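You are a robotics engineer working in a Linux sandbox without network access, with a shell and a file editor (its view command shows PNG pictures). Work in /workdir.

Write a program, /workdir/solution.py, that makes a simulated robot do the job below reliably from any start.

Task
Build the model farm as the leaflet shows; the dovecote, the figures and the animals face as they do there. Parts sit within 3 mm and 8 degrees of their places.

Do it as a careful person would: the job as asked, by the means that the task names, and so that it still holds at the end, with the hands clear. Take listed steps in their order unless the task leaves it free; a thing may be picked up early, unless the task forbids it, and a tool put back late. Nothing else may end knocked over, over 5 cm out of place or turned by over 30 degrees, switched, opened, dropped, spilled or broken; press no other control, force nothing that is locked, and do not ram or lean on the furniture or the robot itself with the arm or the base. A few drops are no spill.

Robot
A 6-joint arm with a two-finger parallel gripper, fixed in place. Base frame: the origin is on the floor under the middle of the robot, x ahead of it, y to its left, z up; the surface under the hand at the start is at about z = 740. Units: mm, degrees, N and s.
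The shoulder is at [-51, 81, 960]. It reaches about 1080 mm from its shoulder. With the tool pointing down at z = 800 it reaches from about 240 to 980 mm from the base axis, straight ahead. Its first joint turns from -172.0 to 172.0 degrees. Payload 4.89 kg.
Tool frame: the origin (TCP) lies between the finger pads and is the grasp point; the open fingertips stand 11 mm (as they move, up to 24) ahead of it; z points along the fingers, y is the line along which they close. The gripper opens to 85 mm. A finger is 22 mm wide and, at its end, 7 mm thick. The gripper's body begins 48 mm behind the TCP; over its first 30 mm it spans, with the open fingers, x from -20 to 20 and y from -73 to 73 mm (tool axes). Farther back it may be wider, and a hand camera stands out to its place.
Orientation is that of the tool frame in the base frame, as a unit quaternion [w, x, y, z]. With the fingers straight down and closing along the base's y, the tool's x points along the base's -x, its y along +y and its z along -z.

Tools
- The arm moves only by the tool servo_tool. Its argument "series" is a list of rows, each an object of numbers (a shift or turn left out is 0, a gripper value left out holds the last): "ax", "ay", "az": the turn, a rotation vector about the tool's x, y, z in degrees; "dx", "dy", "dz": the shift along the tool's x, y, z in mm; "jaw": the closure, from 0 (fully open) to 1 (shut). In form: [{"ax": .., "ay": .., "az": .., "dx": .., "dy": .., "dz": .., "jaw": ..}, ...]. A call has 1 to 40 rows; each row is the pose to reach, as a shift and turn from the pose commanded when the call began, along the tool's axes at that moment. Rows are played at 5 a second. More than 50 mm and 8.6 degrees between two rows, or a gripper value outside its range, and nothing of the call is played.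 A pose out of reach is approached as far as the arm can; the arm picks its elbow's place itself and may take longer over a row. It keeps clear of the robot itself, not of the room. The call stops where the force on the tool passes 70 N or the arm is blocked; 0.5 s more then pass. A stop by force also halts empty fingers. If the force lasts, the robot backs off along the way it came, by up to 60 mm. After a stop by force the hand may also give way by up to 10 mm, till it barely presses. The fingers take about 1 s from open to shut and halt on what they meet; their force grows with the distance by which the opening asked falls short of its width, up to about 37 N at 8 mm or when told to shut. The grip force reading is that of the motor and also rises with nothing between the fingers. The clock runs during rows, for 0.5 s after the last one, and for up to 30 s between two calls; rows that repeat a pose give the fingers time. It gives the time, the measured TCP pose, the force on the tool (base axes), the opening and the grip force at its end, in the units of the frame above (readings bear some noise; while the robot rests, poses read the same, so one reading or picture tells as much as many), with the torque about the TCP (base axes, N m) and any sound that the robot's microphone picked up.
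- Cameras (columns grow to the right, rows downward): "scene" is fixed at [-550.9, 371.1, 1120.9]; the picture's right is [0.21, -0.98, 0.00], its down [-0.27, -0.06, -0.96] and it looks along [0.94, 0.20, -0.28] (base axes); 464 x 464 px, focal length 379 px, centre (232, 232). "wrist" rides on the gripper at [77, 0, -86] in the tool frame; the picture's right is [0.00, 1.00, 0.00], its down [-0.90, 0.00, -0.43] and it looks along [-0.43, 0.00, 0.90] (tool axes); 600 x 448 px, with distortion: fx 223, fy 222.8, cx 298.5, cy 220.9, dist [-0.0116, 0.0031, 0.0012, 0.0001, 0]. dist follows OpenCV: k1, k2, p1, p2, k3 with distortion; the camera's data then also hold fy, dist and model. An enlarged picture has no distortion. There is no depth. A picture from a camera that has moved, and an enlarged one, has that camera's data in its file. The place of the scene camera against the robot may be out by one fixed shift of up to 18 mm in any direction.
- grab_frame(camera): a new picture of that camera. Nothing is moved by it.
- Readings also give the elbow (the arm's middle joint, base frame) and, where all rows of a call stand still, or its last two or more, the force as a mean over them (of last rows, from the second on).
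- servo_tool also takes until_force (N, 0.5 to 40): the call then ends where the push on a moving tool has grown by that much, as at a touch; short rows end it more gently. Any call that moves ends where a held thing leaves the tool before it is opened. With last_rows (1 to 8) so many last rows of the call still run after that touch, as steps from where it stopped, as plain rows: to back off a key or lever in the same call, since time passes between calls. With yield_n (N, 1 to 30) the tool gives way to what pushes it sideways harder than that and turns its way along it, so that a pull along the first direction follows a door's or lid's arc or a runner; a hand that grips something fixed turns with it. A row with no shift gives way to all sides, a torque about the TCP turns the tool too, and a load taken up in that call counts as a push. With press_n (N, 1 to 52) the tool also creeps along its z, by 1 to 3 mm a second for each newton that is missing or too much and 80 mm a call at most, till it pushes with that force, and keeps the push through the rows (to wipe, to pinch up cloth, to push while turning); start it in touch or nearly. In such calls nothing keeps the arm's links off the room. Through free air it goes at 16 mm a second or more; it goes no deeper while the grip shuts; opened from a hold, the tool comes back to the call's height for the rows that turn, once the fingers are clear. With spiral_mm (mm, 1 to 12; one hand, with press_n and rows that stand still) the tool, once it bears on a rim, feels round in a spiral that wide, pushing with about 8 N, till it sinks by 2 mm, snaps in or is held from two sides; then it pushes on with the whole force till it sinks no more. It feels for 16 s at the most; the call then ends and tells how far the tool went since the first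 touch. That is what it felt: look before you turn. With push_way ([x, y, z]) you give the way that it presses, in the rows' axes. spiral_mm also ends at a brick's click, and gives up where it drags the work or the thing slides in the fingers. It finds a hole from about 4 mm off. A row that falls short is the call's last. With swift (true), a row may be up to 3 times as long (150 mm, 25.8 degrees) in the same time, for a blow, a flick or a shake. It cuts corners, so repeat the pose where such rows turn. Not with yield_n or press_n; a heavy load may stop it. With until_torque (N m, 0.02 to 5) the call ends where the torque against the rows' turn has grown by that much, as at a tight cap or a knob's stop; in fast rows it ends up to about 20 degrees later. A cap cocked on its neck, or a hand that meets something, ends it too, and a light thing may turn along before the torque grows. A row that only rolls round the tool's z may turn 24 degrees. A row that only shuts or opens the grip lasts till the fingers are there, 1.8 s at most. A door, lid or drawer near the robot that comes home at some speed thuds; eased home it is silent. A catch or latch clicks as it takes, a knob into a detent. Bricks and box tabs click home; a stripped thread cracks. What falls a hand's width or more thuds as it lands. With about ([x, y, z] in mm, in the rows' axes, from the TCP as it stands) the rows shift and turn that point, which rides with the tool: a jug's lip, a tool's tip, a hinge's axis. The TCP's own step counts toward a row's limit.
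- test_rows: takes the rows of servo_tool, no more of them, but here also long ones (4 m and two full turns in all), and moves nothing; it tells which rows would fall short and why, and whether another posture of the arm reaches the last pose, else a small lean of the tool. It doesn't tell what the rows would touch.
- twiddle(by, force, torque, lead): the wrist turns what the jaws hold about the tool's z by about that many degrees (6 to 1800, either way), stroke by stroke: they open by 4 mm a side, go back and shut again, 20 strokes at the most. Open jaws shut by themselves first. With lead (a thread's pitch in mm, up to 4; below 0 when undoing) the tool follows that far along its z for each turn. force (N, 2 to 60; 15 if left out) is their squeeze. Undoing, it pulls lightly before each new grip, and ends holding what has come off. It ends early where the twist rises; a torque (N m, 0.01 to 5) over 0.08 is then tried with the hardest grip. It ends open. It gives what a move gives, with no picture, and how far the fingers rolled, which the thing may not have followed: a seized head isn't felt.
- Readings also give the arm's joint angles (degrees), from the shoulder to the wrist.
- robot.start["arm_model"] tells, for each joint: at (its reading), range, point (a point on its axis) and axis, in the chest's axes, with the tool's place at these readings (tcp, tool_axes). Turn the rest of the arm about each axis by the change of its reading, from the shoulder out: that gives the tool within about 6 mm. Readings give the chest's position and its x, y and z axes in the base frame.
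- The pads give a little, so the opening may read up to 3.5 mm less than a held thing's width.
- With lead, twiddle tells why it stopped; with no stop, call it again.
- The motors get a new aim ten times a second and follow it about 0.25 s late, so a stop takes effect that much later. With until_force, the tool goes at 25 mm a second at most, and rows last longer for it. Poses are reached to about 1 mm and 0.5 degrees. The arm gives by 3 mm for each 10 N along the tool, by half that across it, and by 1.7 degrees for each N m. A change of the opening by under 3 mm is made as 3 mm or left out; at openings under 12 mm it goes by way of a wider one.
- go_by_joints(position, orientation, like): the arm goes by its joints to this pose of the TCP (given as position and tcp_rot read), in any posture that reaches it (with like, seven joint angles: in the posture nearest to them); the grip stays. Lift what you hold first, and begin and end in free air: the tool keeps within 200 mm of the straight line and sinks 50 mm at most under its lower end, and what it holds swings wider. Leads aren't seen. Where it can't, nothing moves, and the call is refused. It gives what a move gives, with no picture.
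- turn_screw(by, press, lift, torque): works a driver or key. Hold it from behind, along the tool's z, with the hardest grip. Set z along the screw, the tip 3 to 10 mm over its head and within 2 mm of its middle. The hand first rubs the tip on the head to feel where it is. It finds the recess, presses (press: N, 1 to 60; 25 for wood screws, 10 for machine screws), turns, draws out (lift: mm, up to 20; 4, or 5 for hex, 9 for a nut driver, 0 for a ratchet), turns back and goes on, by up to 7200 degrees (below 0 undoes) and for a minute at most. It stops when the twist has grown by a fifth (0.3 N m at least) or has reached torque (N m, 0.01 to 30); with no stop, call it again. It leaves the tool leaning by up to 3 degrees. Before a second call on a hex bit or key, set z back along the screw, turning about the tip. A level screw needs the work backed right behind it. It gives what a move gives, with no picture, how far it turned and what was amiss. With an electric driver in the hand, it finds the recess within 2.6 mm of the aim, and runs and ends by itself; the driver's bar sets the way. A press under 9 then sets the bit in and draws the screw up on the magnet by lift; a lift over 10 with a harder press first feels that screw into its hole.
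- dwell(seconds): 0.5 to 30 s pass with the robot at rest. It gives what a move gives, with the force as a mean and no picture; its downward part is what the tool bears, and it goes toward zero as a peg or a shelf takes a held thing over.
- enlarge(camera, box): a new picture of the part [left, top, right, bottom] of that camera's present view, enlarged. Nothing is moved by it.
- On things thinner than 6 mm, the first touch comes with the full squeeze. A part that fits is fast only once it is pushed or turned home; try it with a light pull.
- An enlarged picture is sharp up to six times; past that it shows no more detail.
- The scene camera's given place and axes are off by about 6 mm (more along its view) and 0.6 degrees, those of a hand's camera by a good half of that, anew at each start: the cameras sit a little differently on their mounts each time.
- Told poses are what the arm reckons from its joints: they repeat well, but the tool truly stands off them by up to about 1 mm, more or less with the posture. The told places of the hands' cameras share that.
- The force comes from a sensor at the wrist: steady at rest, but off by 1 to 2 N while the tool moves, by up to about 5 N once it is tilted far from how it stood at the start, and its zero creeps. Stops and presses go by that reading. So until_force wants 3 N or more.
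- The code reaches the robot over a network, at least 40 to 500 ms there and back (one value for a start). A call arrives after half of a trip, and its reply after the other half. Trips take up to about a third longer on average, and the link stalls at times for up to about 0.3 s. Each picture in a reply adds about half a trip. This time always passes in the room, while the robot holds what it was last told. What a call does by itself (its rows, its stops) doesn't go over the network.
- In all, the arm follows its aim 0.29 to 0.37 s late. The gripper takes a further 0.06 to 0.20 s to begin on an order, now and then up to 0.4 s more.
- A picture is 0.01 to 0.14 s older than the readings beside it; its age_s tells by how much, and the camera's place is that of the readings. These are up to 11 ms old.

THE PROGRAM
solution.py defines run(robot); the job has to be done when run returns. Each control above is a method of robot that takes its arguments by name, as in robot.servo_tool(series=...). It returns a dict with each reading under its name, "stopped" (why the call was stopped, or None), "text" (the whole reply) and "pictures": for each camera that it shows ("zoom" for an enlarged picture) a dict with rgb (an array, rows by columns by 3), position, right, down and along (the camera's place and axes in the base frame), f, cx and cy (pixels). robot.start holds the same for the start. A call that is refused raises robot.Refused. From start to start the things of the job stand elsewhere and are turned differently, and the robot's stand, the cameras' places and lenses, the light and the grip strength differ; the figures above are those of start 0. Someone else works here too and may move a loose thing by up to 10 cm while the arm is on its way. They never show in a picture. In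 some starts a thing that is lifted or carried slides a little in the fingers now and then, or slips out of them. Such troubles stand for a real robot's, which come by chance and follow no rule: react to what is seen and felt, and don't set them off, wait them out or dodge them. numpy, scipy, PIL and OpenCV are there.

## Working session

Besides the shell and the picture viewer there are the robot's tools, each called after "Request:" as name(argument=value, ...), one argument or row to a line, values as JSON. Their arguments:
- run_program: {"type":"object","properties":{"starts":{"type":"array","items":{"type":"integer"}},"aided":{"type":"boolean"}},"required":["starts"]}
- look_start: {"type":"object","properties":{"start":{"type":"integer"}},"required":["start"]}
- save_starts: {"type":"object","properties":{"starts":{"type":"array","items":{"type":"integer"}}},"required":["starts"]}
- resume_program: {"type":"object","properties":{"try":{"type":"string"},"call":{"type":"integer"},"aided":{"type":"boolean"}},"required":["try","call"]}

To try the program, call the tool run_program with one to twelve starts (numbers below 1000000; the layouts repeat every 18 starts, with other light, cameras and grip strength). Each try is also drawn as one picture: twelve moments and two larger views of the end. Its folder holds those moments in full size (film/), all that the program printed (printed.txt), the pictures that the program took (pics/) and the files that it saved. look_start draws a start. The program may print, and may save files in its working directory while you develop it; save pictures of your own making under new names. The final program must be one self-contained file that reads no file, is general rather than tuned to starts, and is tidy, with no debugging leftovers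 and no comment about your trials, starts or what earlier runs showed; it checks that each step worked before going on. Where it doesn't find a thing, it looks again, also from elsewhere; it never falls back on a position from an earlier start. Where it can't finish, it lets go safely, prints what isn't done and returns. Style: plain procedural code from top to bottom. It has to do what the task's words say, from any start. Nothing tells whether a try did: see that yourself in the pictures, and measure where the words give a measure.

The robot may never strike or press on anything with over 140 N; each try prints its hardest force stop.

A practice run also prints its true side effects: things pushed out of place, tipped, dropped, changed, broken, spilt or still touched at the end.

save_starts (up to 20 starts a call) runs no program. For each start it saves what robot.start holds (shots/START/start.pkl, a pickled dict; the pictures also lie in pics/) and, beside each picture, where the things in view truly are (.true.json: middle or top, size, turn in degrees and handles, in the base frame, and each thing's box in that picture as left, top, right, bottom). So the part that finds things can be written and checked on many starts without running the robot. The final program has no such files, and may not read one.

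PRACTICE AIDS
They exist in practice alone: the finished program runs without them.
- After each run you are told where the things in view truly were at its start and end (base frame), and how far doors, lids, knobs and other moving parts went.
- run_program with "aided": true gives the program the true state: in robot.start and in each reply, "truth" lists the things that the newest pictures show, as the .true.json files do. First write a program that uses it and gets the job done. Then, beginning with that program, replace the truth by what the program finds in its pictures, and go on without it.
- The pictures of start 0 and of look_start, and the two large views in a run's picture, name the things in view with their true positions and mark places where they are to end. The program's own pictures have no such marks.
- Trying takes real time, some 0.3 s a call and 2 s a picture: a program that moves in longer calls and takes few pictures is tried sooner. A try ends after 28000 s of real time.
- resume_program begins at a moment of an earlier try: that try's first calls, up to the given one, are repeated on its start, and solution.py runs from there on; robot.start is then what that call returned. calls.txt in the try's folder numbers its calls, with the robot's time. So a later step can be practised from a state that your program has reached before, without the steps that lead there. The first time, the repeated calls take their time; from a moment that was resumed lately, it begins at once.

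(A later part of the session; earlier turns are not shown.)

```bash
cd /workdir/dev; cat src/g_search.py
```

```text
# ------------------------------------------------------------------------------------------------------------ search

# Colours as logarithms against the plate's green: brightness and its spread; then for red and for blue against green
# the mean, its change with brightness and the spread.
COLOURS = [(OCHRE, -.01, .31, .15, -.21, .023, -.11, .56, .057), (TILE, -.23, .40, .43, -.24, .070, .08, .18, .059),
           (WALNUT, -.68, .25, .24, .03, .042, .04, -.10, .080), (WALNUT, -.32, .25, .15, -.27, .027, .18, .31, .045),
           (STONE, .13, .27, .02, -.14, .026, .21, .18, .039), (RECESS, -.15, .35, .04, -.05, .030, .18, .10, .043),
           (BRASS, -.27, .34, .20, -.25, .041, -.23, .60, .199), (LEAF, -.25, .34, -.23, .02, .072, .07, .05, .046),
           (MOSS, -.41, .32, -.01, -.02, .038, .05, .01, .071), (GREY, -.02, .27, .01, -.14, .028, .28, .15, .044),
           (WHITE, .24, .27, -.01, -.19, .041, .26, .20, .054), (BLACK, -.60, .35, 0, 0, .052, .26, .01, .079),
           (BLUE, .02, .24, -.24, .09, .087, .49, -.08, .082), (RED, -.30, .37, .56, -.41, .157, .20, .11, .080),
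           (CLOAK, -.42, .32, .17, -.04, .032, .14, .04, .046), (STRAW, .13, .25, .09, -.23, .037, .10, .27, .071),
           (LILAC, .22, .20, .02, -.19, .042, .56, -.34, .122), (GRASS, -.01, .15, 0, 0, .020, 0, .13, .030),
           (WOOD, -.09, .21, .17, -.21, .030, .06, .19, .060), (WOOD, -.42, .18, .20, -.09, .026, .01, -.04, .053)]
BLANK = 64 ** 3
WEIGHTS = np.array([.2, 1])  # of colours and edges


def colour_table(views):
    """For each material and colour code: the log odds that the colour shows this material and not the bare ground."""
    lawn = np.array([(x, y, PLATE_TOP) for x in range(-145, 145, 10) for y in (-80, -35, -22)])
    pixels = [project(view, lawn) for view in views]
    green = np.median(np.vstack([sample(view.rgb, p[None])[0][in_frame(view, p)] for view, p in zip(views, pixels)]), 0)
    r, g, b = np.log((np.indices((64, 64, 64)).reshape(3, -1).T * 4 + 42) / (green + 40)).T
    likely = np.zeros((WOOD + 1, BLANK), np.float32)
    for material, bright, spread0, red, slope1, spread1, blue, slope2, spread2 in COLOURS:
        light = (r + g + b) / 3 - bright
        misfit = ((light / spread0) ** 2 + ((r - g - red - slope1 * light) / spread1) ** 2
                  + ((b - g - blue - slope2 * light) / spread2) ** 2)
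        likely[material] += (1 + misfit / 6) ** -4.5 / (spread0 * spread1 * spread2)
    return np.pad(np.clip(np.log(likely / (.5 * likely[WOOD] + .3 * likely[GRASS] + 4)), -2, 2), ((0, 0), (0, 1)))


def obstacles(job, without=None):
    """All known things but one part, as in_sight() takes them."""
    return [(job.furniture, np.eye(4), -.1)] + [(part.kind.shape, part.pose, .5) for part in job.parts
                                                if part is not without and part.pose is not None]


def stroke(direction, half):
    """A small picture of a line through its middle."""
    x, y = np.meshgrid(*[np.arange(-half, half + 1)] * 2)
    across, along = y * np.cos(direction) - x * np.sin(direction), x * np.cos(direction) + y * np.sin(direction)
    return (np.maximum(1 - np.abs(across), 0) * (np.abs(along) <= half + .3)).astype(np.float32)


def edge_maps(rgb):
    """For eight directions: each pixel's distance from a crisp edge that runs that way. Also the edges' density."""
    logs = np.log(rgb + np.float32(45))
    ways = np.arange(8, dtype=np.float32) * np.pi / 8
    slopes = []
    for blur in (1.1, 3.5):
        dx, dy = (cv2.Sobel(cv2.GaussianBlur(logs, (0, 0), blur), -1, 1 - k, k) / 8 for k in (0, 1))
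        across = [cv2.filter2D(dy * np.cos(a) - dx * np.sin(a), -1, stroke(a, 3) / stroke(a, 3).sum()) for a in ways]
        slopes.append(np.sqrt([cv2.transform(slope ** 2, np.ones((1, 3))) for slope in across]))
    fine, coarse = slopes
    crisp = (fine - coarse > max(.007, 4 * np.percentile(fine[:, ::5, ::5], 25))) & (fine > .85 * fine.max(0))
    edges = crisp & [slope >= cv2.dilate(slope, np.uint8(stroke(a + np.pi / 2, 2) > .4)) for a, slope in zip(ways, fine)]
    maps = np.array([cv2.distanceTransform(np.uint8(~edge), cv2.DIST_L2, 3) for edge in edges])
    return np.minimum(maps * 4, 255).astype(np.uint8), cv2.GaussianBlur(np.float32(np.any(edges, 0)), (0, 0), 7)


def prepare(job, views, covers):
    """Gives each view its edge maps and a colour code for each pixel. The furniture's edges are left blank, and so is
    what the hand or one of the covers may fill."""
    for view in views:
        if view.edges is None:
            view.edges, view.density = edge_maps(view.rgb)
        r, g, b = (cv2.GaussianBlur(view.rgb, (0, 0), .8) >> 2).astype(np.int32).transpose(2, 0, 1)
        view.codes = np.ascontiguousarray(r << 12 | g << 6 | b)
        blank = np.zeros(r.shape, np.uint8)
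        blank.put(pixel_numbers(view, project(view, job.seams)), 1)
        for shape, T, _ in covers + view.hand + [(job.leaflet, np.eye(4), 0)]:
            for corners in shape.corners:
                pixels = np.clip(project(view, apply(T, corners)), -9999, 9999).round().astype(np.int32)
                cv2.fillConvexPoly(blank, cv2.convexHull(pixels), 1)
        view.codes[cv2.dilate(blank, np.ones((5, 5), np.uint8)) > 0] = BLANK
        view.codes[[0, -1]] = view.codes[:, [0, -1]] = BLANK


def pixel_numbers(view, pixels):
    pixels = np.clip(pixels + .5, 0, view.size - 1).astype(np.int32)
    return pixels[..., 1] * view.size[0] + pixels[..., 0]


def likeness(job, kind, poses, views, count=SPOTS, reach=2.):
    """For each pose: the mean log odds of the colours where the part would show in the prepared views, and the share
    of its edges that have an edge within reach."""
    skin, rim = kind.shape.skin, kind.shape.rim
    middles = spread(poses, kind.centre[None])[:, 0]
    totals, weights = np.zeros((2, len(poses))), np.full((2, len(poses)), .03 * count)
    for view in views:
        near = np.flatnonzero(in_frame(view, project(view, middles)))
        sights = (np.einsum("pji,pj->pi", poses[near, :3, :3], view.eye - middles[near]) @ SIGHTS.T).argmax(1)
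        points = spread(poses[near], skin.at[:count])
        weight = kind.showing[sights, :count] * (points[..., 2] > job.ground.take(cells(points)) - 1)
        codes = view.codes.take(pixel_numbers(view, project(view, points)))
        totals[0, near] += (weight * job.colours[skin.material[:count], codes]).sum(1)
        weights[0, near] += weight.sum(1)
        lines = kind.lines[sights, :count]
        pixels = project(view, spread(poses[near], rim.at[lines]))
        along = project(view, spread(poses[near], (rim.at + rim.way)[lines])) - pixels
        numbers = pixel_numbers(view, pixels)
        ways = np.rint(np.arctan2(along[..., 1], along[..., 0]) * 8 / np.pi).astype(np.int32) % 8
        scale = view.f / np.linalg.norm(middles[near] - view.eye, axis=1, keepdims=True)
        misses = view.edges.take(ways * view.codes.size + numbers) / (4 * reach * scale)
        weight = np.where(view.codes.take(numbers) == BLANK, 0, 1)
        totals[1, near] += (weight / (1 + misses ** 2)).sum(1)
        weights[1, near] += .25 * count + .75 * weight.sum(1)
    return totals / weights


def views_of(kind, T, views):
    return [view for view in views if in_frame(view, project(view, apply(T, kind.centre)), 5)]


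def judge(job, kind, T, views, others, **options):
    """Fits a pose to the prepared views. Gives a merit from edges and colours, and the pose."""
    views = views_of(kind, T, views)
    T, shares = fit_pose(kind.shape, T, views, others, **options)
    if np.isnan(shares).all():
        return -1., T
    return np.nanmean(shares) + .2 * likeness(job, kind, T[None], views)[0, 0], T


def settle(job, kind, fit, views, others):
    """Lays a fitted pose level if it nearly is and the views agree."""
    merit, T = fit
    down = min(kind.lies @ T[:3, :3].T, key=lambda way: way[2])
    if angle(down, -Z) > 12:
        return fit
    middle = apply(T, kind.centre)
    T = pose(middle) @ turn_onto(down, -Z) @ pose(-middle) @ T
    sink = headroom([job.heights], T[None], kind.cloud)[0, 0]
    level = judge(job, kind, raised(T, -sink) if abs(sink) < 5 else T, views, others,
                  reaches=(2, 1.2, .8), slack=(3, 3, .05 if abs(sink) < 5 else 1, .01, .01, 5))
    return level if level[0] > merit - (.15 if angle(down, -Z) < 3 else .07) else fit


def true_facing(kind, T, views, others):
    """Of the quarter turns of a pose, the one that the part's one-sided marks bear out best."""
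    if kind.marks is None:
        return T
    poses = [T @ turn(Z, yaw) for yaw in (0, 90, 180, 270)]
    merits = np.array([10., 0, 0, 0])
    for (number, U), view in itertools.product(enumerate(poses), views):
        chosen = outline(kind.marks, U, view, others + view.hand)[0]
        if len(chosen) > 3:
            rim = kind.marks.rim
            pixels, normals, scale = edge_frames(view, apply(U, rim.at[chosen]), rim.way[chosen] @ U[:3, :3].T)
            offset, contrast = find_edges(view, pixels, normals, max(1.5, 1.2 * scale.mean()))
            merits[number] += ((np.abs(offset) < np.maximum(1, .6 * scale)) * np.clip(contrast / .06 - .15, 0, 1) - .3).sum()
    return poses[merits.argmax()]


def lower(job, kind, poses):
    """Lets each pose down till the part touches what lies below."""
    poses[:, 2, 3] -= headroom([job.heights], poses, kind.cloud[:len(kind.corners) + 70])[0]
    return poses


def tumble(kind, count):
    """Random ways in which the part may lie, some of them leaning."""
    leans = RANDOM.normal(size=(count, 3)) * (14, 14, 0) * (RANDOM.random((count, 1)) < .35)
    yaws = RANDOM.uniform(0, 360, (count, 1)) * Z
    poses = np.array([turn_onto(down, -Z) for down in kind.lies])
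    poses = poses[RANDOM.integers(len(poses), size=count) * (RANDOM.random(count) < .8)]
    poses[:, :3, :3] = (Rotation.from_rotvec(leans, degrees=True) * Rotation.from_rotvec(yaws, degrees=True)).as_matrix() @ poses[:, :3, :3]
    return poses


def scatter(job, kind, views, region, count):
    """Random resting poses that put some spot of the part where the views show edges and its colour."""
    x, y = (a.ravel() for a in np.meshgrid(*[np.arange(low, high, 5.) for low, high in region]))
    ground = np.c_[x, y, job.heights.take(cells(np.c_[x, y]))]
    points = np.vstack([ground + Z * height for height in (6, 18, 36)])
    spots = RANDOM.integers(SPOTS, size=count)
    materials, numbers = np.unique(kind.shape.skin.material[spots], return_inverse=True)
    total, seen = np.zeros((len(materials), len(points))), np.ones(len(points))
    for view in views:
        pixels = pixel_numbers(view, project(view, points))
        shown = np.flatnonzero(view.codes.take(pixels) != BLANK)
        total[:, shown] += (job.colours[materials[:, None], view.codes.take(pixels[shown])]
                            + 20 * np.minimum(view.density.take(pixels[shown]), .1) - 1)
        seen[shown] += 1
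    poses = tumble(kind, count)
    poses[:, :3, 3] = -np.einsum("pij,pj->pi", poses[:, :3, :3], kind.shape.skin.at[spots])
    for number, chance in enumerate(np.exp(2.5 * (total + 1) / seen) * (seen > 1)):
        poses[numbers == number, :3, 3] += RANDOM.choice(points, (numbers == number).sum(), p=chance / chance.sum())
    return lower(job, kind, poses)


def jiggle(kind, poses, size):
    """Random changes of the poses: mostly small, now and then a quarter or half turn or a wholly new way to lie."""
    count = len(poses)
    sizes = size * RANDOM.choice((.3, .6, 1), (count, 1))
    turns = RANDOM.normal(size=(count, 3)) * sizes * 50 / np.maximum(np.ptp(kind.corners, axis=0)[[[1, 0, 0], [2, 2, 1]]].max(0) / 2, 12)
    turns = np.einsum("pij,pj->pi", poses[:, :3, :3], turns)
    turns[RANDOM.random(count) < .5, :2] = 0
    flips = np.eye(3)[RANDOM.integers(3, size=count)] * RANDOM.choice((0, 90, 180, 270), (count, 1), p=(.85, .04, .07, .04))
    moved = poses.copy()
    moved[:, :3, :3] = (Rotation.from_rotvec(turns, degrees=True).as_matrix() @ poses[:, :3, :3]
                        @ Rotation.from_rotvec(flips, degrees=True).as_matrix())
    fresh = RANDOM.random(count) < size / 30
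    moved[fresh, :3, :3] = tumble(kind, fresh.sum())[:, :3, :3]
    moved[:, :3, 3] += (poses - moved)[:, :3, :3] @ kind.shape.middle + RANDOM.normal(size=(count, 3)) * sizes
    return moved


def distance(kind, T, U):
    """How far the part's corners move from one pose to the other, at the most; poses that look alike count as one."""
    return np.linalg.norm(spread(U @ np.array(kind.alike), kind.corners) - apply(T, kind.corners), axis=2).max(1).min()


def search(job, kind, views, region, effort):
    """Improves many random poses step by step; no place may take up more than a part of them. Gives the best few."""
    poses = scatter(job, kind, views, region, 6000 * effort)
    merits = WEIGHTS @ likeness(job, kind, poses, views, 30, 5)
    for keep, count, size, rounds in ((360, 30, 8, 3), (150, 45, 5, 4), (70, 80, 3, 5), (36, 150, 1.6, 5)):
        poses = poses[np.argsort(-merits)[:3000]]
        middles = spread(poses, kind.shape.middle[None])[:, 0]
        rivals = np.tril(cdist(middles, middles) < 35, -1).sum(1)
        poses = poses[rivals < keep * effort / 4][:keep * effort]
        for _ in range(rounds):
            tries = np.vstack([poses, lower(job, kind, jiggle(kind, np.tile(poses, (6, 1, 1)), size))])
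            merits = (WEIGHTS @ likeness(job, kind, tries, views, count, .8 + size * .4)).reshape(7, -1)
            poses, merits = tries[merits.argmax(0) * len(poses) + np.arange(len(poses))], merits.max(0)
    best = []
    for T in poses[np.argsort(-merits)]:
        if len(best) < 5 and all(distance(kind, T, U) > 6 for U in best):
            best.append(T)
    trace(job, "search", kind.name, likeness(job, kind, np.array(best), views, 200, 1.4).T.round(2).tolist())  # DEV
    return best


def overlaps(job, part, T):
    """Tells whether the part at this pose would be inside another part."""
    points = apply(T, part.kind.shape.skin.at[:150])
    return any((gaps(shape, apply(inverse(U), points)).min(1) < -1.5).mean() > .06
               or np.linalg.norm(apply(U, shape.middle) - apply(T, part.kind.shape.middle)) < 6
               for shape, U, _ in obstacles(job, part)[1:] if np.linalg.norm(U[:3, 3] - T[:3, 3]) < 170)


def choose(job, part, guesses, views, least, **options):
    """Gives the part the best of the guessed poses, if the views bear it out; the views' colours are coded."""
    others = obstacles(job, part)
    fits = [judge(job, part.kind, T, views, others, **options) for T in guesses]
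    fits = sorted([fit for fit in fits if not overlaps(job, part, fit[1])], key=lambda fit: -fit[0])
    trace(job, "choose", part.kind.name, *[f"{m:.2f} {T[:3, 3].round()} t{angle(T[:3, 2], Z):.0f} y{np.degrees(np.arctan2(T[1, 0], T[0, 0])):.0f};" for m, T in fits])  # DEV
    if fits and fits[0][0] > least:
        part.pose = true_facing(part.kind, settle(job, part.kind, fits[0], views, others)[1], views, others)
    return part.pose is not None


def find_parts(job, views, region, effort=1):
    """Looks for all lost parts in the views: in the trays' slots first, then anywhere in the region, large ones first."""
    lost = sorted([part for part in job.parts if part.pose is None], key=lambda part: -len(part.kind.shape.skin.at))
    map_heights(job)
    prepare(job, views, [])
    for part in lost:
        slots = [pose((*slot, 0)) @ turn(Z, yaw) for slot in part.kind.slots for yaw in (0, 90, 180, 270)[:4 // len(part.kind.alike) + 1]]
        slots += [place.pose for place in job.places if place.kind is part.kind and place.tries]
        slots += [] if part.last is None else [part.last]
        slots = np.reshape([T for T in slots if not overlaps(job, part, T)], (-1, 4, 4))
        merits = WEIGHTS @ likeness(job, part.kind, slots, views)
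        choose(job, part, slots[np.argsort(-merits)[:2]], views, .7, reaches=(2, 1.2, .8), slack=(1, 1, .3, .7, .7, 2))
    for part in [part for part in lost if part.pose is None]:
        map_heights(job)
        prepare(job, views, obstacles(job)[1:])
        choose(job, part, search(job, part.kind, views, region, effort), views, .68, reaches=(3, 2, 1.2, .8))
    map_heights(job)
```

```bash
cd /workdir/dev; cat src/h_plan.py src/i_work.py src/j_run.py
```

```text
# ------------------------------------------------------------------------------------------------------------- grips

PAD = 36  # the length of a finger's pad
LANES = np.array([0, 4, 8, 14, 22, 32, 45, 60])
BITES = np.arange(6, 64, 4.)
SPARES = {5: 2.5, 9: 1, 16: 0}  # by how much the fingers may be opened wider than the part, and the cost of it
REGRIP = 9  # the cost of putting a part down and taking it up anew


def closing_ways(kind):
    """The directions along which the fingers may close on a part: across two opposite flats."""
    if kind.build in FIGURES:
        return [X] + [apply(turn(Z, a), X) for a in range(18, 180, 36)]
    if kind.build is cypress:
        return [apply(turn(Z, a), X) for a in (*range(15, 180, 30), 90)]
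    if kind.build is finial:
        return [apply(turn(Z, a), X) for a in range(0, 180, 45)]
    return [X, Y, Z]


def pinches(points, facing, centre):
    """The sound pinches of a part that is given in the tool's axes: rows of the TCP, the width and a flaw.

    facing is the part of each point's normal that lies along the closing direction.
    """
    rows = []
    for lane in np.unique(np.r_[LANES, -LANES]) + centre[0]:
        aside = np.abs(points[:, 0] - lane)
        if (aside < 7).sum() < 10:
            continue
        near = aside < 23
        (x, y, z), aside, normal = points[near].T, aside[near], facing[near]
        tips = z[aside < 11].min() + BITES[:, None]
        pad = (aside < 10) & (z < tips - 1) & (z > tips - PAD)
        high, low = np.where(pad, y, -999).max(1, keepdims=True), np.where(pad, y, 999).min(1, keepdims=True)
        bulging = ((y > high + 1.2) | (y < low - 1.2)) & (z < tips + 2) & ((aside < 13) | (z < tips - PAD))
        sides = pad & (y > high - .5) & (normal > .9), pad & (y < low + .5) & (normal < -.9)
        for k in np.flatnonzero((np.minimum(sides[0].sum(1), sides[1].sum(1)) > 1) & ~bulging.any(1)):
            width = (high - low)[k, 0]
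            patches = [np.c_[x[side[k]], z[side[k]]] for side in sides]
            middles = [patch.mean(0) for patch in patches]
            sizes = [np.sqrt(patch.var(0).sum()) for patch in patches]
            depth = tips[k, 0] - finger_tip(min(width, 85))
            skew = np.linalg.norm(middles[0] - middles[1]) - sum(sizes)
            if 4 < width < 70 and skew < 2 and z.min() > depth - 43 and points[:, 2].min() > depth - 56:
                contact = np.mean(middles, 0)
                flaw = ((np.linalg.norm(contact - centre[::2]) + 12) / (np.mean(sizes) + 2) * .7 + max(skew + 2, 0) * .3
                        + abs(contact[0] - lane) * .1 + abs(lane - centre[0]) * .03
                        + max(7 - tips[k, 0] + contact[1], 0) * .4)
                rows.append((lane, (high + low)[k, 0] / 2, depth, width, flaw, k))
    return rows


def pick_out(rows):
    """Thins the pinches out to the best two for each bite."""
    rows = sorted(rows, key=lambda row: (row[-1], row[-2]))
    return [row[:-1] for _, group in itertools.groupby(rows, lambda row: row[-1]) for row in list(group)[:2] if row[-2] < 8]


def find_grips(kind):
    """All sound grips of a part: the tool's poses in the part's frame, the widths and the flaws."""
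    if kind.grips is None:
        skin, tools, rows = kind.body.skin, [], []
        for y in closing_ways(kind):
            for degrees in range(0, 360, 15):
                z = apply(turn(y, degrees), unit(np.cross(y, X if abs(y[0]) < .5 else Z)))
                axes = np.c_[np.cross(y, z), y, z]
                sound = pinches(skin.at[:5000] @ axes, skin.normal[:5000] @ y, kind.centre @ axes)
                for *place, width, flaw in pick_out(sound):
                    tools += [pose(axes @ place, axes), pose(axes @ place, axes * (-1, -1, 1))]
                    rows += [(width, flaw)] * 2
        widths, flaws = np.array(rows).T
        kind.grips = SimpleNamespace(tools=np.array(tools), widths=widths.round().astype(int), flaws=flaws)
    return kind.grips


@functools.cache
def sweep(width, spare):
    """Points of the hand as it opens from a width and draws back."""
    shut, wide = hand(width).cloud, hand(min(width + spare, 85)).cloud
    return np.vstack([wide, shut[shut[:, 2] > finger_tip(width) - 3], wide[::5] - 20 * Z, wide[2::5] - 45 * Z])


def lean_cost(cosines):
    degrees = np.degrees(np.arccos(np.clip(cosines, -1, 1)))
    return np.where(degrees < 62, (degrees / 28) ** 2 + degrees / 30, np.inf)


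def room_cost(job, tools, widths, spares):
    """For tool poses: a cost for leaning, awkward postures and lack of room, and the best of the spare openings."""
    costs = np.full((len(spares), len(tools)), np.inf)
    fit = reachable(job, tools, 6) & reachable(job, raised(tools, 70))
    base = lean_cost(-tools[:, 2, 2]) + 2 * ~reachable(job, tools, 40)
    for width in np.unique(widths):
        chosen = np.flatnonzero(fit & np.isfinite(base) & (widths == width))
        for number, (spare, cost) in enumerate(spares.items()):
            room = headroom(job.wide, tools[chosen], sweep(width, spare))
            costs[number, chosen] = np.where(room[0] > 1.2, cost + (2, 4, 1.5) @ np.clip(1 - room / 5, 0, 1), np.inf)
            chosen = chosen[room[0] > 1.2]
    return base + costs.min(0), np.array(list(spares))[costs.argmin(0)]


def rest_pose(kind, down):
    """The part at rest on the board with this direction pointing down, its centre over the origin."""
    T = turn_onto(down, -Z) @ pose(-kind.centre)
    return raised(T, -apply(T, kind.corners)[:, 2].min())


def rest_costs(kind):
    """For each way that the part can rest and each grip: the cost of that grip on open ground."""
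    grips = find_grips(kind)
    costs = np.full((len(kind.rests), len(grips.tools)), np.inf)
    for number, down in enumerate(kind.rests):
        tools = rest_pose(kind, down) @ grips.tools
        leans = lean_cost(-tools[:, 2, 2])
        for width in np.unique(grips.widths):
            chosen = np.flatnonzero(np.isfinite(leans) & (grips.widths == width))
            room = (tools[chosen, 2, :3] @ sweep(width, 9).T).min(1) + tools[chosen, 2, 3]
            costs[number, chosen] = np.where(room > 2, leans[chosen] + 7 * np.clip(1 - room / 5, 0, 1), np.inf)
    return costs


def goal_costs(job, place):
    """For each grip: the cost of setting the part into its place with it, and the part's pose there."""
    kind, grips = place.kind, find_grips(place.kind)
    goals = place.pose @ np.array(kind.alike)
    costs = np.array([room_cost(job, goal @ grips.tools, grips.widths, {6: 0})[0] for goal in goals])
    return costs.min(0), goals[costs.argmin(0)]


def find_plan(job, part, place):
    """The cheapest grip for the part as it lies. It leads to the place, or else to a rest from where a better grip
    can be had. Gives None if there is no way."""
    kind, grips = part.kind, find_grips(part.kind)
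    map_heights(job, part)
    direct, goals = goal_costs(job, place)
    resting = rest_costs(kind)
    onward, rests = direct, np.full(len(direct), -1)
    for _ in range(3):
        seconds = resting + grips.flaws + onward
        detours = resting + seconds.min(1, keepdims=True) + REGRIP
        rests, onward = np.where(detours.min(0) < direct, detours.argmin(0), -1), np.minimum(detours.min(0), direct)
    tools = part.pose @ grips.tools
    useful = np.flatnonzero(np.isfinite(onward))
    costs, spares = room_cost(job, tools[useful], grips.widths[useful], SPARES)
    costs += (grips.flaws + onward)[useful] + sum(4 * np.exp(-np.linalg.norm(grips.tools[useful] - failed, axis=(1, 2)) / 8)
                                                  for failed in part.failed)
    for best in np.argsort(costs)[:40]:
        k = useful[best]
        if np.isfinite(costs[best]):
            goal = goals[k] if rests[k] < 0 else free_spot(job, part, kind.rests[rests[k]], [k, seconds[rests[k]].argmin()])
            if goal is not None:
                return SimpleNamespace(grip=grips.tools[k], width=grips.widths[k], spare=spares[best], goal=goal,
                                       final=rests[k] < 0, cost=costs[best])
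    return None


def free_spot(job, part, down, chosen):
    """A pose on the bare board with room all round, in which the chosen grips can be used; the second of them may
    have the camera on either side."""
    kind, grips = part.kind, part.kind.grips
    lying = rest_pose(kind, down)
    spots = np.array([(x, y, 0) for x in range(-375, 376, 25) for y in (-165, -140, -115, -60)])
    poses = np.array([pose(spot) @ turn(Z, yaw) @ lying for spot in spots for yaw in range(0, 360, 30)])
    ring = apply(lying, kind.cloud[::3]) * (1, 1, 0)
    halo = apply(inverse(lying), np.vstack([ring + 12 * way for way in (X, -X, Y, -Y)]))
    poses = poses[(headroom(job.wide[-1:], poses, halo)[0] > -.5) & (headroom([-job.heights], poses, halo)[0] < .5)]
    first, *seconds = (room_cost(job, poses @ grips.tools[k], np.full(len(poses), grips.widths[k]), {16: 0})[0]
                       for k in (chosen[0], chosen[1], chosen[1] ^ 1))
    costs = first + np.minimum(*seconds) + np.linalg.norm(poses[:, :2, 3] - part.pose[:2, 3], axis=1) / 300
    return poses[costs.argmin()] if np.isfinite(costs).any() else None


# ------------------------------------------------------------------------------------------------------------ finding

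TABLE_AREA = ((-550, 550), (-250, 135))


def sitter(job, place):
    """The part that sits in a place, or None."""
    return next((part for part in job.parts if part.kind is place.kind and part.pose is not None
                 and distance(part.kind, part.pose, place.pose) < 3.5), None)


def lose(part):
    part.last, part.pose = part.last if part.pose is None else part.pose, None


def track_plate(job, views):
    """The plate lies loose: if the views show that it has been pushed, all that is on it goes along."""
    others = [(shape, T, 1.5) for shape, T, _ in obstacles(job)[1:]]
    T, shares = fit_pose(job.lawn, job.plate, views, others, (6, 4, 2, 1), (3, 3, .05, .01, .01, 1))
    shift = T @ inverse(job.plate)
    trace(job, "plate", shares[np.isfinite(shares)][:6], T[:3, 3], turn_vector(T)[2])  # DEV
    if (shares > .6).any() and np.abs(apply(shift, job.lawn.every) - job.lawn.every).max() > 1.3:
        for thing in [part for part in (sitter(job, place) for place in job.places) if part] + job.places:
            thing.pose = shift @ thing.pose
        job.plate = T


def review(job, views):
    """Checks each known part that two or more of the views show; one that is not where it was counts as lost."""
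    track_plate(job, views)
    prepare(job, views, [])
    for part in [part for part in job.parts if part.pose is not None]:
        seen = views_of(part.kind, part.pose, views)
        T, shares = fit_pose(part.kind.shape, part.pose, seen, obstacles(job, part), (1.5, 1, .8), (1, 1, .3, .7, .7, 2))
        if np.isfinite(shares).sum() > 1:
            trace(job, "review", part.kind.name, float(np.nanmean(shares)), distance(part.kind, part.pose, T))  # DEV
            if np.nanmean(shares) < .45 or distance(part.kind, part.pose, T) > 3:
                lose(part)


def survey(job, azimuths, effort=1):
    """Pictures the whole table from several sides and finds all parts."""
    tiles = [(x, y, 15) for x in (-420, -140, 140, 420) for y in ((-160, 25) if x in (-420, 140) else (25, -160))]
    views = []
    map_heights(job)
    for azimuth in azimuths:
        tiles.reverse()
        for tile in tiles:
            views += look(job, np.array(tile), (140, 95, 20), azimuth, 33, 380)
    review(job, views)
    find_parts(job, views, TABLE_AREA, effort)


def look_around(job, spot, radius):
    """Pictures the surroundings of a spot from three sides and finds the parts there anew."""
    views = []
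    map_heights(job)
    for azimuth, slant in ((-150, 35), (-30, 35), (90, 20), (-90, 42)):
        views += look(job, np.r_[spot[:2], 20], (radius + 30, radius + 30, 20), azimuth, slant, 230 + radius)
    review(job, views)
    find_parts(job, views, [np.clip((m - radius, m + radius), *span) for m, span in zip(spot, ((-560, 550), (-254, 200)))])


def recover(job, part):
    """Looks for a lost part: near where it was, then all over the table."""
    if part.last is not None:
        look_around(job, apply(part.last, part.kind.centre), 120)
    for azimuths, effort in (((-115, -15, 150), 2), ((-165, -65, 40), 3)):
        if part.pose is None:
            survey(job, azimuths, effort)
    return part.pose is not None


# ----------------------------------------------------------------------------------------------------------- handling

def picture_of(job, kind, T, margin):
    points = apply(T, kind.corners)
    return snap(job, np.vstack([points + margin * way for way in (X, -X, Y, -Y)]))


def still_there(job, part, view, slack=(1.5, 1.5, .1, .1, .1, 2)):
    """Checks a part's pose in a view, and corrects it."""
    T, shares = fit_pose(part.kind.shape, part.pose, [view], obstacles(job, part), (2.5, 1.5, 1, .7), slack)
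    trace(job, "there", part.kind.name, shares, T[:3, 3] - part.pose[:3, 3], turn_vector(T @ inverse(part.pose)))  # DEV
    if not shares[0] > .42 or distance(part.kind, part.pose, T) > 5:
        lose(part)
        return False
    part.pose = T
    return True


def let_go(job, gap):
    """Opens the fingers and draws the hand back till it is clear of everything."""
    set_jaw(job, gap)
    map_heights(job)
    back = job.tool @ pose(-45 * Z)
    clear = clear_of_all(job, back, 85)
    move(job, glide(job, job.tool, back, 9) + glide(job, back, clear, 20) + [clear] * 2)


def pick_up(job, part, plan):
    """Grips a part and lifts it. Gives its pose in the tool's frame, or None."""
    gap = min(plan.width + plan.spare, 85)
    map_heights(job)
    if not travel(job, clear_of_all(job, part.pose @ plan.grip @ pose(-45 * Z), gap), gap):
        return None
    if not still_there(job, part, picture_of(job, part.kind, part.pose, 12)):
        return None
    tool = part.pose @ plan.grip
    back, near = tool @ pose(-45 * Z), tool @ pose(-4 * Z)
    there = (move(job, glide(job, job.tool, back, 5) + glide(job, back, near, 5) + [near], until_force=5)
             and move(job, glide(job, job.tool, tool, 1) + [tool] * 2, until_force=5))
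    if there:
        set_jaw(job, 0)
    trace(job, "gripped", part.kind.name, there, plan.width, job.gap)  # DEV
    if not there or not -6 < job.gap - plan.width < 3 or job.gap < 2:
        part.failed.append(plan.grip)
        let_go(job, gap)
        lose(part)
        return None
    off = inverse(job.tool) @ tool
    held = pose(off[:3, 3] * (1, 0, 1)) @ turn(Y, turn_vector(off)[1]) @ inverse(plan.grip)
    job.hold = job.gap
    lose(part)
    map_heights(job)
    move(job, [raised(job.tool, height) for height in (2, 5, 9, 14, 20, 20)])
    return held


def holding(job):
    return job.gap > max(job.hold - 3.5, 1.5)


def see_held(job, kind, held, view):
    """The pose of a held part in the tool's frame as a view shows it. As a rule it sits as it was gripped, but it
    may have slid or turned."""
    others, reaches = obstacles(job), (2.5, 1.5, 1, .7, .5)
    twist = 1.5 if kind.build in (finial, cypress, *FIGURES) else .1
    fits = [fit_pose(kind.true, job.tool @ held, [view], others, reaches[1:], (.7, .3, .1, .1, .15, twist), job.tool)]
    if not fits[0][1][0] > .93:
        fits += [fit_pose(kind.true, raised(job.tool @ turn(Y, swing) @ held, -slide), [view], others, reaches,
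                          (1.5, .3, 1.5, .3, 3, twist), job.tool) for slide in (0, 4, 8, 13) for swing in (0, -7, 7)]
    merits = np.nan_to_num([shares[0] for _, shares in fits])
    best = merits.argmax() if merits.max() > merits[0] + .12 else 0
    trace(job, "held", kind.name, best, merits[0], merits.max(), (inverse(job.tool) @ fits[best][0] @ inverse(held))[:3, 3], turn_vector(inverse(job.tool) @ fits[best][0] @ inverse(held)))  # DEV
    return inverse(job.tool) @ fits[best][0]


def see_seat(job, place, held, view):
    """By how much the place lies off its expected pose in this view."""
    others = [(part.kind.shape, part.pose, 1.5) for part in job.parts
              if part.pose is not None and part.kind.build not in place.bearers] + [(place.kind.shape, job.tool @ held, .6)]
    T, shares = fit_pose(place.seat, job.plate, [view], others, (2, 1.3, .8, .5),
                         (.7, .7, .15, .01, .01, .7 if place.bearers else .1), raised(place.pose, place.kind.depth))
    seat = T @ inverse(job.plate) if shares[0] > .5 else np.eye(4)
    trace(job, "seat", shares, apply(seat, place.pose[:3, 3]) - place.pose[:3, 3], turn_vector(seat)[2])  # DEV
    return seat


def carry(job, part, held, goal, height):
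    """Takes a held part to a height over its goal and looks how it sits in the hand. Gives that, or None."""
    kind = part.kind
    if holding(job):
        travel(job, raised(goal, height) @ inverse(held), load=apply(held, kind.cloud))
    return see_held(job, kind, held, picture_of(job, kind, job.tool @ held, 14)) if holding(job) else None


def put_down(job, part, held, goal):
    """Sets a held part on open ground."""
    target = raised(goal, 4) @ inverse(held)
    if move(job, glide(job, job.tool, target, 4) + [target], until_force=4):
        feel(job, -Z, [.6] * 20, 3)
    part.pose = raised(job.tool @ held, goal[2, 3] - (job.tool @ held)[2, 3])


def insert(job, part, held, place, goal):
    """Leads a held part into its place. Tells whether it went in all the way."""
    kind, depth, seat = part.kind, part.kind.depth, np.eye(4)
    for _ in range(4):
        over = raised(seat @ goal, depth + 3) @ inverse(held)
        move(job, glide(job, job.tool, over, 4) + [over] * 2, until_force=4)
        if not holding(job):
            return False
        view = picture_of(job, kind, job.tool @ held, 24)
        held = see_held(job, kind, held, view)
        seat = see_seat(job, place, held, view)
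        trace(job, "miss", (job.tool @ held - seat @ goal)[:3, 3], turn_vector(job.tool @ held @ inverse(seat @ goal)))  # DEV
        over = raised(seat @ goal, depth + 2.5) @ inverse(held)
        steps = [0, 0] + [.6] * 8 + [1] * (depth - 4) + [.6] * 12
        move(job, [raised(over, -drop) for drop in np.cumsum(steps)], until_force=4)
        left = (job.tool @ held - seat @ goal)[2, 3]
        trace(job, "down", kind.name, left)  # DEV
        if left > 2.2 and holding(job):
            move(job, [job.aim] * 4, press_n=7, spiral_mm=2.5, push_way=(-Z @ job.tool[:3, :3]).round(4).tolist())
            left = (job.tool @ held - seat @ goal)[2, 3]
            trace(job, "spiral", kind.name, left)  # DEV
        if left < 2.2 and holding(job):
            part.pose = goal
            return True
        move(job, [raised(job.aim, height) for height in np.linspace(2, depth + 9 - min(left, depth), 6)])
    part.pose = job.tool @ held
    return False


def fill(job, place):
    """Makes one move towards filling a place: it finds the part, stands it up or sets it in."""
    parts = [part for part in job.parts if part.kind is place.kind
             and all(part is not sitter(job, other) for other in job.places)]
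    for part in parts:
        if part.pose is None:
            recover(job, part)
    plans = [(find_plan(job, part, place), part) for part in parts if part.pose is not None]
    plans = sorted([entry for entry in plans if entry[0] is not None], key=lambda entry: entry[0].cost)
    if not plans:
        trace(job, "no plan", place.kind.name)  # DEV
        return
    plan, part = plans[0]
    trace(job, "PLAN", part.kind.name, plan.final, plan.cost, plan.width, plan.spare, plan.grip[:3, 3], "y", plan.grip[:3, 1], "z", plan.grip[:3, 2], "from", part.pose[:3, 3], "to", plan.goal[:3, 3])  # DEV
    held = pick_up(job, part, plan)
    if held is None:
        return
    seen = carry(job, part, held, plan.goal, 20 + plan.final * part.kind.depth)
    if seen is not None and plan.final:
        insert(job, part, seen, place, plan.goal)
    elif seen is not None:
        put_down(job, part, seen, plan.goal)
    part.last = job.tool @ held
    let_go(job, plan.width + (6 if plan.final else 12))
    if part.pose is not None and plan.final:
        view = snap(job, np.vstack([apply(part.pose, part.kind.corners), cube((*part.pose[:2, 3] * .6, 10), (110, 80, 10))]))
        track_plate(job, [view])
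        still_there(job, part, view, (1, 1, .5, .5, .5, 2))


# --------------------------------------------------------------------------------------------------------------- job

def begin(robot):
    """The state of the job. Until the plate is found, the farm's frame is the base frame."""
    start = robot.start
    job = SimpleNamespace(robot=robot, farm=np.eye(4), mount=np.zeros(7), lens=make_view(start["pictures"]["wrist"]),
                          furniture=solid(furniture()), leaflet=solid(leaflet()), hold=0,
                          shoulder=np.add(start["chest position"], start["arm_model"]["point"][0]))
    read(job, start)
    job.aim, job.camera = job.tool, inverse(job.told) @ job.lens.told
    job.ground = raise_heights(np.full(MAP_SIZE, TABLE, np.float32), solid(furniture() + leaflet()), np.eye(4))
    lawn = model(plate(), area=1e4)
    job.lawn, job.plate = trimmed(lawn, lawn.rim.at[:, 2] > PLATE_TOP - 1), np.eye(4)
    job.parts, job.places = make_parts(job.lawn)
    seams = model([(WOOD, points) for _, points in furniture() + plate()[1:]], area=1e5).rim.at
    job.seams = seams[(seams[:, 2] > TABLE - 1) & (seams[:, 1] < 200)]
    return job


def build(job):
    """Fills the places in the leaflet's order, as long as there is hope."""
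    while True:
        place = next((place for place in job.places if sitter(job, place) is None), None)
        if place is None or place.tries > 7:
            return
        place.tries += 1
        fill(job, place)


def run(robot):
    job = begin(robot)
    if not calibrate(job):
        print("Not done: the base plate was not found.")
        return
    job.colours = colour_table(job.plate_views)
    survey(job, (-140, -40, 90))
    build(job)
    look_around(job, np.zeros(2), 140)
    missing = [place.kind.name for place in job.places if sitter(job, place) is None]
    print("Not done: " + ", ".join(missing) if missing else "The farm is built.")
```

```bash
cd /workdir/dev; cat t5.py lib.py dtrace.py build.py show.py ed.py; ls . ref
```

```text
import os; os.environ['OMP_NUM_THREADS']=os.environ['OPENBLAS_NUM_THREADS']='1'
from lib import *
cv2.setNumThreads(1)
cal=pickle.load(open('recal.pkl','rb'))
job=SimpleNamespace(ground=np.full(MAP_SIZE,TABLE,np.float32),shoulder=np.array([-51,81,960.]))
raise_heights(job.ground,solid(furniture()+leaflet()),np.eye(4)); job.lawn=model(plate(),area=1e4); job.lawn=trimmed(job.lawn,job.lawn.rim.at[:,2]>19); job.plate=np.eye(4); job.parts,job.places=make_parts(job.lawn)
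def desc(T):
    z=T[:3,2]; return f"lean{angle(z,-Z):.0f}@{np.degrees(np.arctan2(-z[1],-z[0])) if z[2]>-.999 else 0:.0f} cam{np.degrees(np.arctan2(T[1,0],T[0,0])):.0f}"
verbose='v' in sys.argv
for s in map(int,[a for a in sys.argv[1:] if a!='v']):
    job.farm=cal[s][0]; t0=time.time(); out=[]
    for p,T in zip(job.parts,pickle.load(open(f'ref/poses{s}.pkl','rb'))): p.pose=T; p.place=None
    for place in job.places:
        part=[p for p in job.parts if p.kind is place.kind and p.place is None][0]
        for hop in range(5):
            t=time.time(); pl=find_plan(job,part,place)
            if pl is None: out.append(f'{part.kind.name} NONE'); break
            line=f"{part.kind.name} c{pl.cost:.1f} w{pl.width}+{pl.spare} at{pl.grip[:3,3].round()} pick {desc(part.pose@pl.grip)} put {desc(pl.goal@pl.grip)}"+('' if pl.final else f' REST{pl.goal[:2,3].round()} t{angle(pl.goal[:3,2],Z):.0f}')
            if verbose or pl.cost>9: out.append(line+(f' {time.time()-t:.1f}s' if verbose else ''))
            part.pose=pl.goal
            if pl.final: break
        part.pose=place.pose; part.place=place
    print(s,f'{time.time()-t0:.0f}s'); print('   '+'\n   '.join(out),flush=True)
import glob, pickle, time, sys
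for _f in sorted(glob.glob('/workdir/dev/src/[a-z]_*.py')):
    exec(compile(open(_f).read(),_f,'exec'))
from mont import mont
np.set_printoptions(suppress=True,linewidth=200,precision=2)
def trace(*a): pass
def draw(view,items,k=1,col=(0,255,0),crop=True,others=[]):
    im=cv2.resize(view.rgb.astype(np.uint8)[...,::-1],None,fx=k,fy=k,interpolation=cv2.INTER_CUBIC).copy(); allp=[]
    for shape,T in items:
        ch,c=outline(shape,T,view,others+view.hand,3000); p=(project(view,apply(T,shape.rim.at[ch]))+.5)*k-.5; allp.append(p)
        for q in p: cv2.circle(im,(int(q[0]*16),int(q[1]*16)),10,col,-1,cv2.LINE_AA,4)
    if crop and len(np.vstack(allp)):
        p=np.vstack(allp); a=np.maximum(p.min(0)-15,0).astype(int); b=(p.max(0)+15).astype(int); im=im[a[1]:b[1],a[0]:b[0]]
    return im[::-1,::-1].copy()
def fitbox(im,w,h):
    s=min(w/im.shape[1],h/im.shape[0]); return cv2.resize(im,None,fx=s,fy=s,interpolation=cv2.INTER_AREA if s<1 else cv2.INTER_CUBIC)
def loadv(run,n,farm=None,mount=None):
    d=pickle.load(open(f'/workdir/runs/{run}/v/{n:04d}.pkl','rb')) if isinstance(n,int) else pickle.load(open(n,'rb'))
    v=SimpleNamespace(**d); v.rgb=cv2.imdecode(v.png,1); del v.png; v.edges=None; v.light=(v.rgb/np.float32(255))**2.2
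    farm=v.farm if farm is None else farm; place_view(v,farm,v.mount if mount is None else mount)
    v.hand=[(hand(round(v.gap)).front,inverse(farm)@v.tool,1)]; return v
def allv(run,**k): return [loadv(run,f,**k) for f in sorted(glob.glob(f'/workdir/runs/{run}/v/*.pkl'))]
def survey(s):
    f,m=pickle.load(open('/workdir/dev/recal.pkl','rb'))[s]; vs=allv(f'013_start{s}' if s<9 else f'014_start{s}',farm=f,mount=m)
    for v in vs: v.farm,v.mount=f,m
    return vs
def ortho(vs,z,x0=-650,x1=650,y0=-300,y1=350,k=1.2):
    x,y=np.meshgrid(np.arange(x0,x1,1/k),np.arange(y1,y0,-1/k)); P=np.dstack([x,y,0*x+z]); st=[]
    for v in vs:
        p=project(v,P); c=sample(v.rgb,p).astype(np.float16); c[~in_frame(v,p)|((P-v.eye)@v.pose[:3,2]<10)]=np.nan; st.append(c)
    import warnings; warnings.simplefilter('ignore')
    im=np.nan_to_num(np.nanmean(np.array(st),0,dtype=np.float32)).astype(np.uint8)[...,::-1].copy()
    return im,lambda x,y:(int((x-x0)*k),int((y1-y)*k))
def fakejob(s,vs=None):
    vs=vs or survey(s); job=SimpleNamespace(farm=vs[6].farm,mount=vs[6].mount,ground=np.full(MAP_SIZE,TABLE,np.float32),furniture=solid(furniture()),shoulder=np.array([-51,81,960.]))
    raise_heights(job.ground,solid(furniture()+leaflet()),np.eye(4)); job.lawn=model(plate(),area=1e4); job.lawn=trimmed(job.lawn,job.lawn.rim.at[:,2]>19); job.plate=np.eye(4); job.parts,job.places=make_parts(job.lawn)
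    for v in vs[:6]: place_view(v,job.farm,job.mount); v.hand=[(hand(round(v.gap)).front,inverse(job.farm)@v.tool,1)]
    rim=model(furniture()+plate()[1:],1.5,1e5).rim.at; job.leaflet=solid(leaflet()); job.seams=rim[(rim[:,2]>-13)&(rim[:,1]<200)]; job.colours=colour_table(vs[:6]); job.camera=inverse(vs[6].tool)@vs[6].told; job.tool=inverse(job.farm)@vs[6].tool; map_heights(job); return job
def against_truth(job,s):
    import tr; o=tr.origin(s); out=[]
    N={'long barn wall':long_wall,'short barn wall':short_wall,'barn post':post,'barn beam':beam,'barn roof':barn_roof,'dovecote foot':dovecote_foot,'dovecote loft':dovecote_loft,'dovecote roof':dovecote_roof,'brass finial':finial,'model well':well,'model cypress':cypress,'clay donkey':donkey}
    for t in tr.truth(s):
        b=canopy if 'canopy' in t['name'] else N.get(t['name'])
        if b is None: continue
        p=tr.W(t['centre'])-o; c=[(np.linalg.norm(apply(q.pose,q.kind.shape.middle)-p),q) for q in job.parts if q.kind.build is b and q.pose is not None]
        if not c: out.append(b.__name__+' MISSING'); continue
        d,q=min(c,key=lambda c:c[0]); dt=min(abs(angle((q.pose@A)[:3,2],Z)-t['tilt']) for A in q.kind.alike)
        dy=min(abs((np.degrees(np.arctan2((q.pose@A)[1,0],(q.pose@A)[0,0]))-t['yaw']-45+180)%360-180) for A in q.kind.alike) if t['tilt']<30 and b is not finial else 0
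        if d>(4.5 if b is donkey else 2.2) or dt>3 or dy>3: out.append(f'{b.__name__} d{d:.1f} dt{dt:.0f} dy{dy:.0f}')
    out+=[q.kind.name+' None' for q in job.parts if q.pose is None]
    return out
import pickle, time, os
cv2.setNumThreads(1)
_T0 = time.time()
_N = [0]
np.set_printoptions(suppress=True, linewidth=220, precision=2)
def trace(job, what, *a):
    f = open("trace.txt", "a")
    if what == "move":
        r, T, o = a
        job.t = r["t"]; _N[0] += 1
        D = inverse(T) @ job.tool
        extra = [l for l in r["text"].split("\n") if l.split(":")[0] not in ("t", "position", "mean force", "tcp_rot", "contact_force", "ft_torque", "grip_width", "finger_force", "elbow", "chest position", "chest axes", "joint angles", "joints allow a turn about the tool's z of")]
        print(f"  mv t={r['t']:.1f} at", job.tool[:3, 3], "err", job.tool[:3, 3] - T[:3, 3], turn_vector(D), "F", job.force, "gap", r["grip_width"], r["finger_force"], o or "", r["stopped"] or "", extra or "", file=f)
    elif what == "snap":
        v = a[0]; v.n = _N[0] = _N[0] + 1
        os.makedirs("v", exist_ok=True)
        pickle.dump(dict(told=v.told, told_f=v.told_f, centre=v.centre, size=v.size, tool=v.tool, gap=job.gap, farm=job.farm, mount=job.mount,
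                         png=cv2.imencode(".png", v.rgb)[1]), open(f"v/{v.n:04d}.pkl", "wb"))
        print(f"  snap {v.n}", file=f)
    else:
        print(f"[{getattr(job, 't', 0):.0f}s real {time.time() - _T0:.0f} cpu {time.process_time():.0f}]", what, *[np.round(x, 2) if isinstance(x, (float, np.ndarray)) else x for x in a], file=f)
import glob,sys,re
final='final' in sys.argv
extra=[a for a in sys.argv[1:] if a.endswith('.py')]
t=''.join(open(f).read() for f in sorted(glob.glob('/workdir/dev/src/[a-z]_*.py')))
if final: t=''.join(l for l in t.splitlines(True) if '# DEV' not in l)
else: t+='\n\n'+open('/workdir/dev/dtrace.py').read()+''.join('\n\n'+open(e).read() for e in extra)
open('/workdir/solution.py','w').write(t); compile(t,'s','exec'); print(len(t.splitlines()),'lines')
from lib import *
run=sys.argv[1]; ims=[]
for n in sys.argv[2:]:
    v=loadv(run,int(n)); im=v.rgb[::-1,::-1,::-1].copy(); cv2.putText(im,n,(5,20),0,.7,(0,255,255),2); ims.append(im)
mont(ims,min(3,len(ims)),'m1.png')
def sub(f,a,b):
    f='/workdir/dev/src/'+f; t=open(f).read(); assert t.count(a)==1,(f,a,t.count(a)); open(f,'w').write(t.replace(a,b))
.:
__pycache__
base.py
build.py
cal3.npy
chk.py
col.out
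col.pkl
col.py
colfit.py
dtrace.py
ed.py
geo.py
lib.py
m1.png
m2.png
m3.png
m4.png
meas.py
mkref.py
mont.py
plate.py
recal.pkl
recal.py
ref
show.py
src
t1.py
t2.py
t3.py
t4.py
t5.py
tr.py
tune.out
tune.py
x_fine.py
x_probe.py
x_survey.py

ref:
poses0.pkl
poses1.pkl
poses10.pkl
poses11.pkl
poses12.pkl
poses13.pkl
poses14.pkl
poses15.pkl
poses16.pkl
poses17.pkl
poses2.pkl
poses3.pkl
poses4.pkl
poses5.pkl
poses6.pkl
poses7.pkl
poses8.pkl
poses9.pkl
```

View /workdir/start0/pics/000_scene.png

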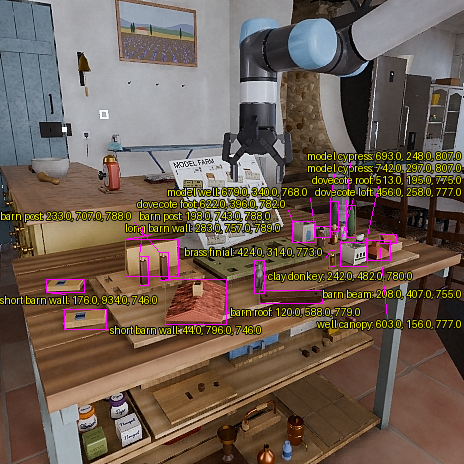

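```bash
cd /workdir/dev; (python t5.py 0 2 3 4 > p_a.out 2>&1 &) ; python t5.py 7 9 14 16 > p_b.out 2>&1; sleep 5; cat p_a.out p_b.out
```

```text
0 31s
   short wall c24.2 w38+16 at[-23.   0.  46.] pick lean30@163 cam163 put lean60@-120 cam60 REST[-375.  -60.] t0
   short wall c36.8 w38+16 at[-23.   0.  37.] pick lean0@0 cam153 put lean0@0 cam-90 REST[-375.  -78.] t90
   short wall c22.9 w38+16 at[-23.  -0.  49.] pick lean45@-90 cam-90 put lean45@-120 cam60 REST[-375.  -60.] t0
   donkey c9.8 w17+16 at[-3.  0. 66.] pick lean0@0 cam-132 put lean0@0 cam180
2 4s
   donkey c9.8 w17+16 at[-3.  0. 66.] pick lean0@0 cam-180 put lean0@0 cam180
   canopy NONE
3 5s
   donkey c9.8 w17+16 at[-3.  0. 66.] pick lean0@0 cam-80 put lean0@0 cam180
   beam c36.0 w12+9 at[  8. -30.   6.] pick lean30@-2 cam178 put lean60@-30 cam-30 REST[ -72. -160.] t90
   beam c9.5 w18+16 at[12.  0. -6.] pick lean45@60 cam-120 put lean45@180 cam180
4 5s
   short wall c26.2 w38+16 at[26. -0. 48.] pick lean30@164 cam164 put lean60@-120 cam60 REST[-375. -140.] t0
   short wall c23.1 w38+16 at[23.  0. 49.] pick lean45@165 cam-15 put lean45@-120 cam-120 REST[-375. -140.] t0
   donkey c9.8 w17+16 at[-3.  0. 66.] pick lean0@0 cam-180 put lean0@0 cam180
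   canopy c11.2 w40+16 at[ 0. 17. 61.] pick lean35@-128 cam-128 put lean45@-90 cam90
7 31s
   short wall c23.1 w38+16 at[23.  0. 49.] pick lean45@-161 cam19 put lean45@-90 cam-90 REST[-375.  -60.] t0
   donkey c9.8 w17+16 at[-3.  0. 66.] pick lean0@0 cam-180 put lean0@0 cam180
   canopy c11.6 w40+16 at[  0. -20.  60.] pick lean20@-136 cam-136 put lean60@-90 cam90
9 5s
   short wall c23.1 w38+16 at[23.  0. 49.] pick lean45@-170 cam10 put lean45@-150 cam-150 REST[-375. -140.] t0
   short wall c9.3 w12+16 at[ 0. 11. 43.] pick lean45@-176 cam4 put lean45@-90 cam-90
   donkey c9.8 w17+16 at[-3.  0. 66.] pick lean0@0 cam-180 put lean0@0 cam180
   beam NONE
   canopy c42.5 w32+16 at[0. 6. 6.] pick lean5@33 cam-147 put lean5@30 cam-150 REST[  46. -128.] t145
   canopy c29.8 w37+16 at[ 0. 21. 36.] pick lean55@-150 cam30 put lean10@-0 cam-0 REST[  43. -165.] t80
   canopy c10.5 w40+16 at[ 0. 17. 61.] pick lean35@180 cam-0 put lean45@-90 cam-90
14 4s
   donkey c25.2 w38+16 at[ -2. -28.  33.] pick lean31@-91 cam-91 put lean60@-90 cam90
   canopy c42.4 w32+16 at[ 0. -6.  6.] pick lean5@-157 cam-157 put lean5@-0 cam-0 REST[  50. -165.] t145
   canopy c29.6 w37+16 at[  0. -21.  36.] pick lean55@180 cam-0 put lean10@-0 cam-0 REST[  43. -165.] t80
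   canopy c10.3 w40+16 at[  0. -17.  61.] pick lean35@180 cam-0 put lean45@-90 cam-90
16 5s
   donkey c9.8 w17+16 at[-3.  0. 66.] pick lean0@0 cam180 put lean0@0 cam180
   beam c16.0 w18+5 at[-11.   0. -21.] pick lean30@2 cam-178 put lean30@180 cam0
   canopy c30.6 w37+16 at[ 0. 21. 36.] pick lean55@-64 cam116 put lean10@-0 cam-0 REST[  18. -165.] t80
   canopy c11.3 w40+16 at[ 0. 14. 68.] pick lean50@180 cam-0 put lean30@-90 cam-90
```

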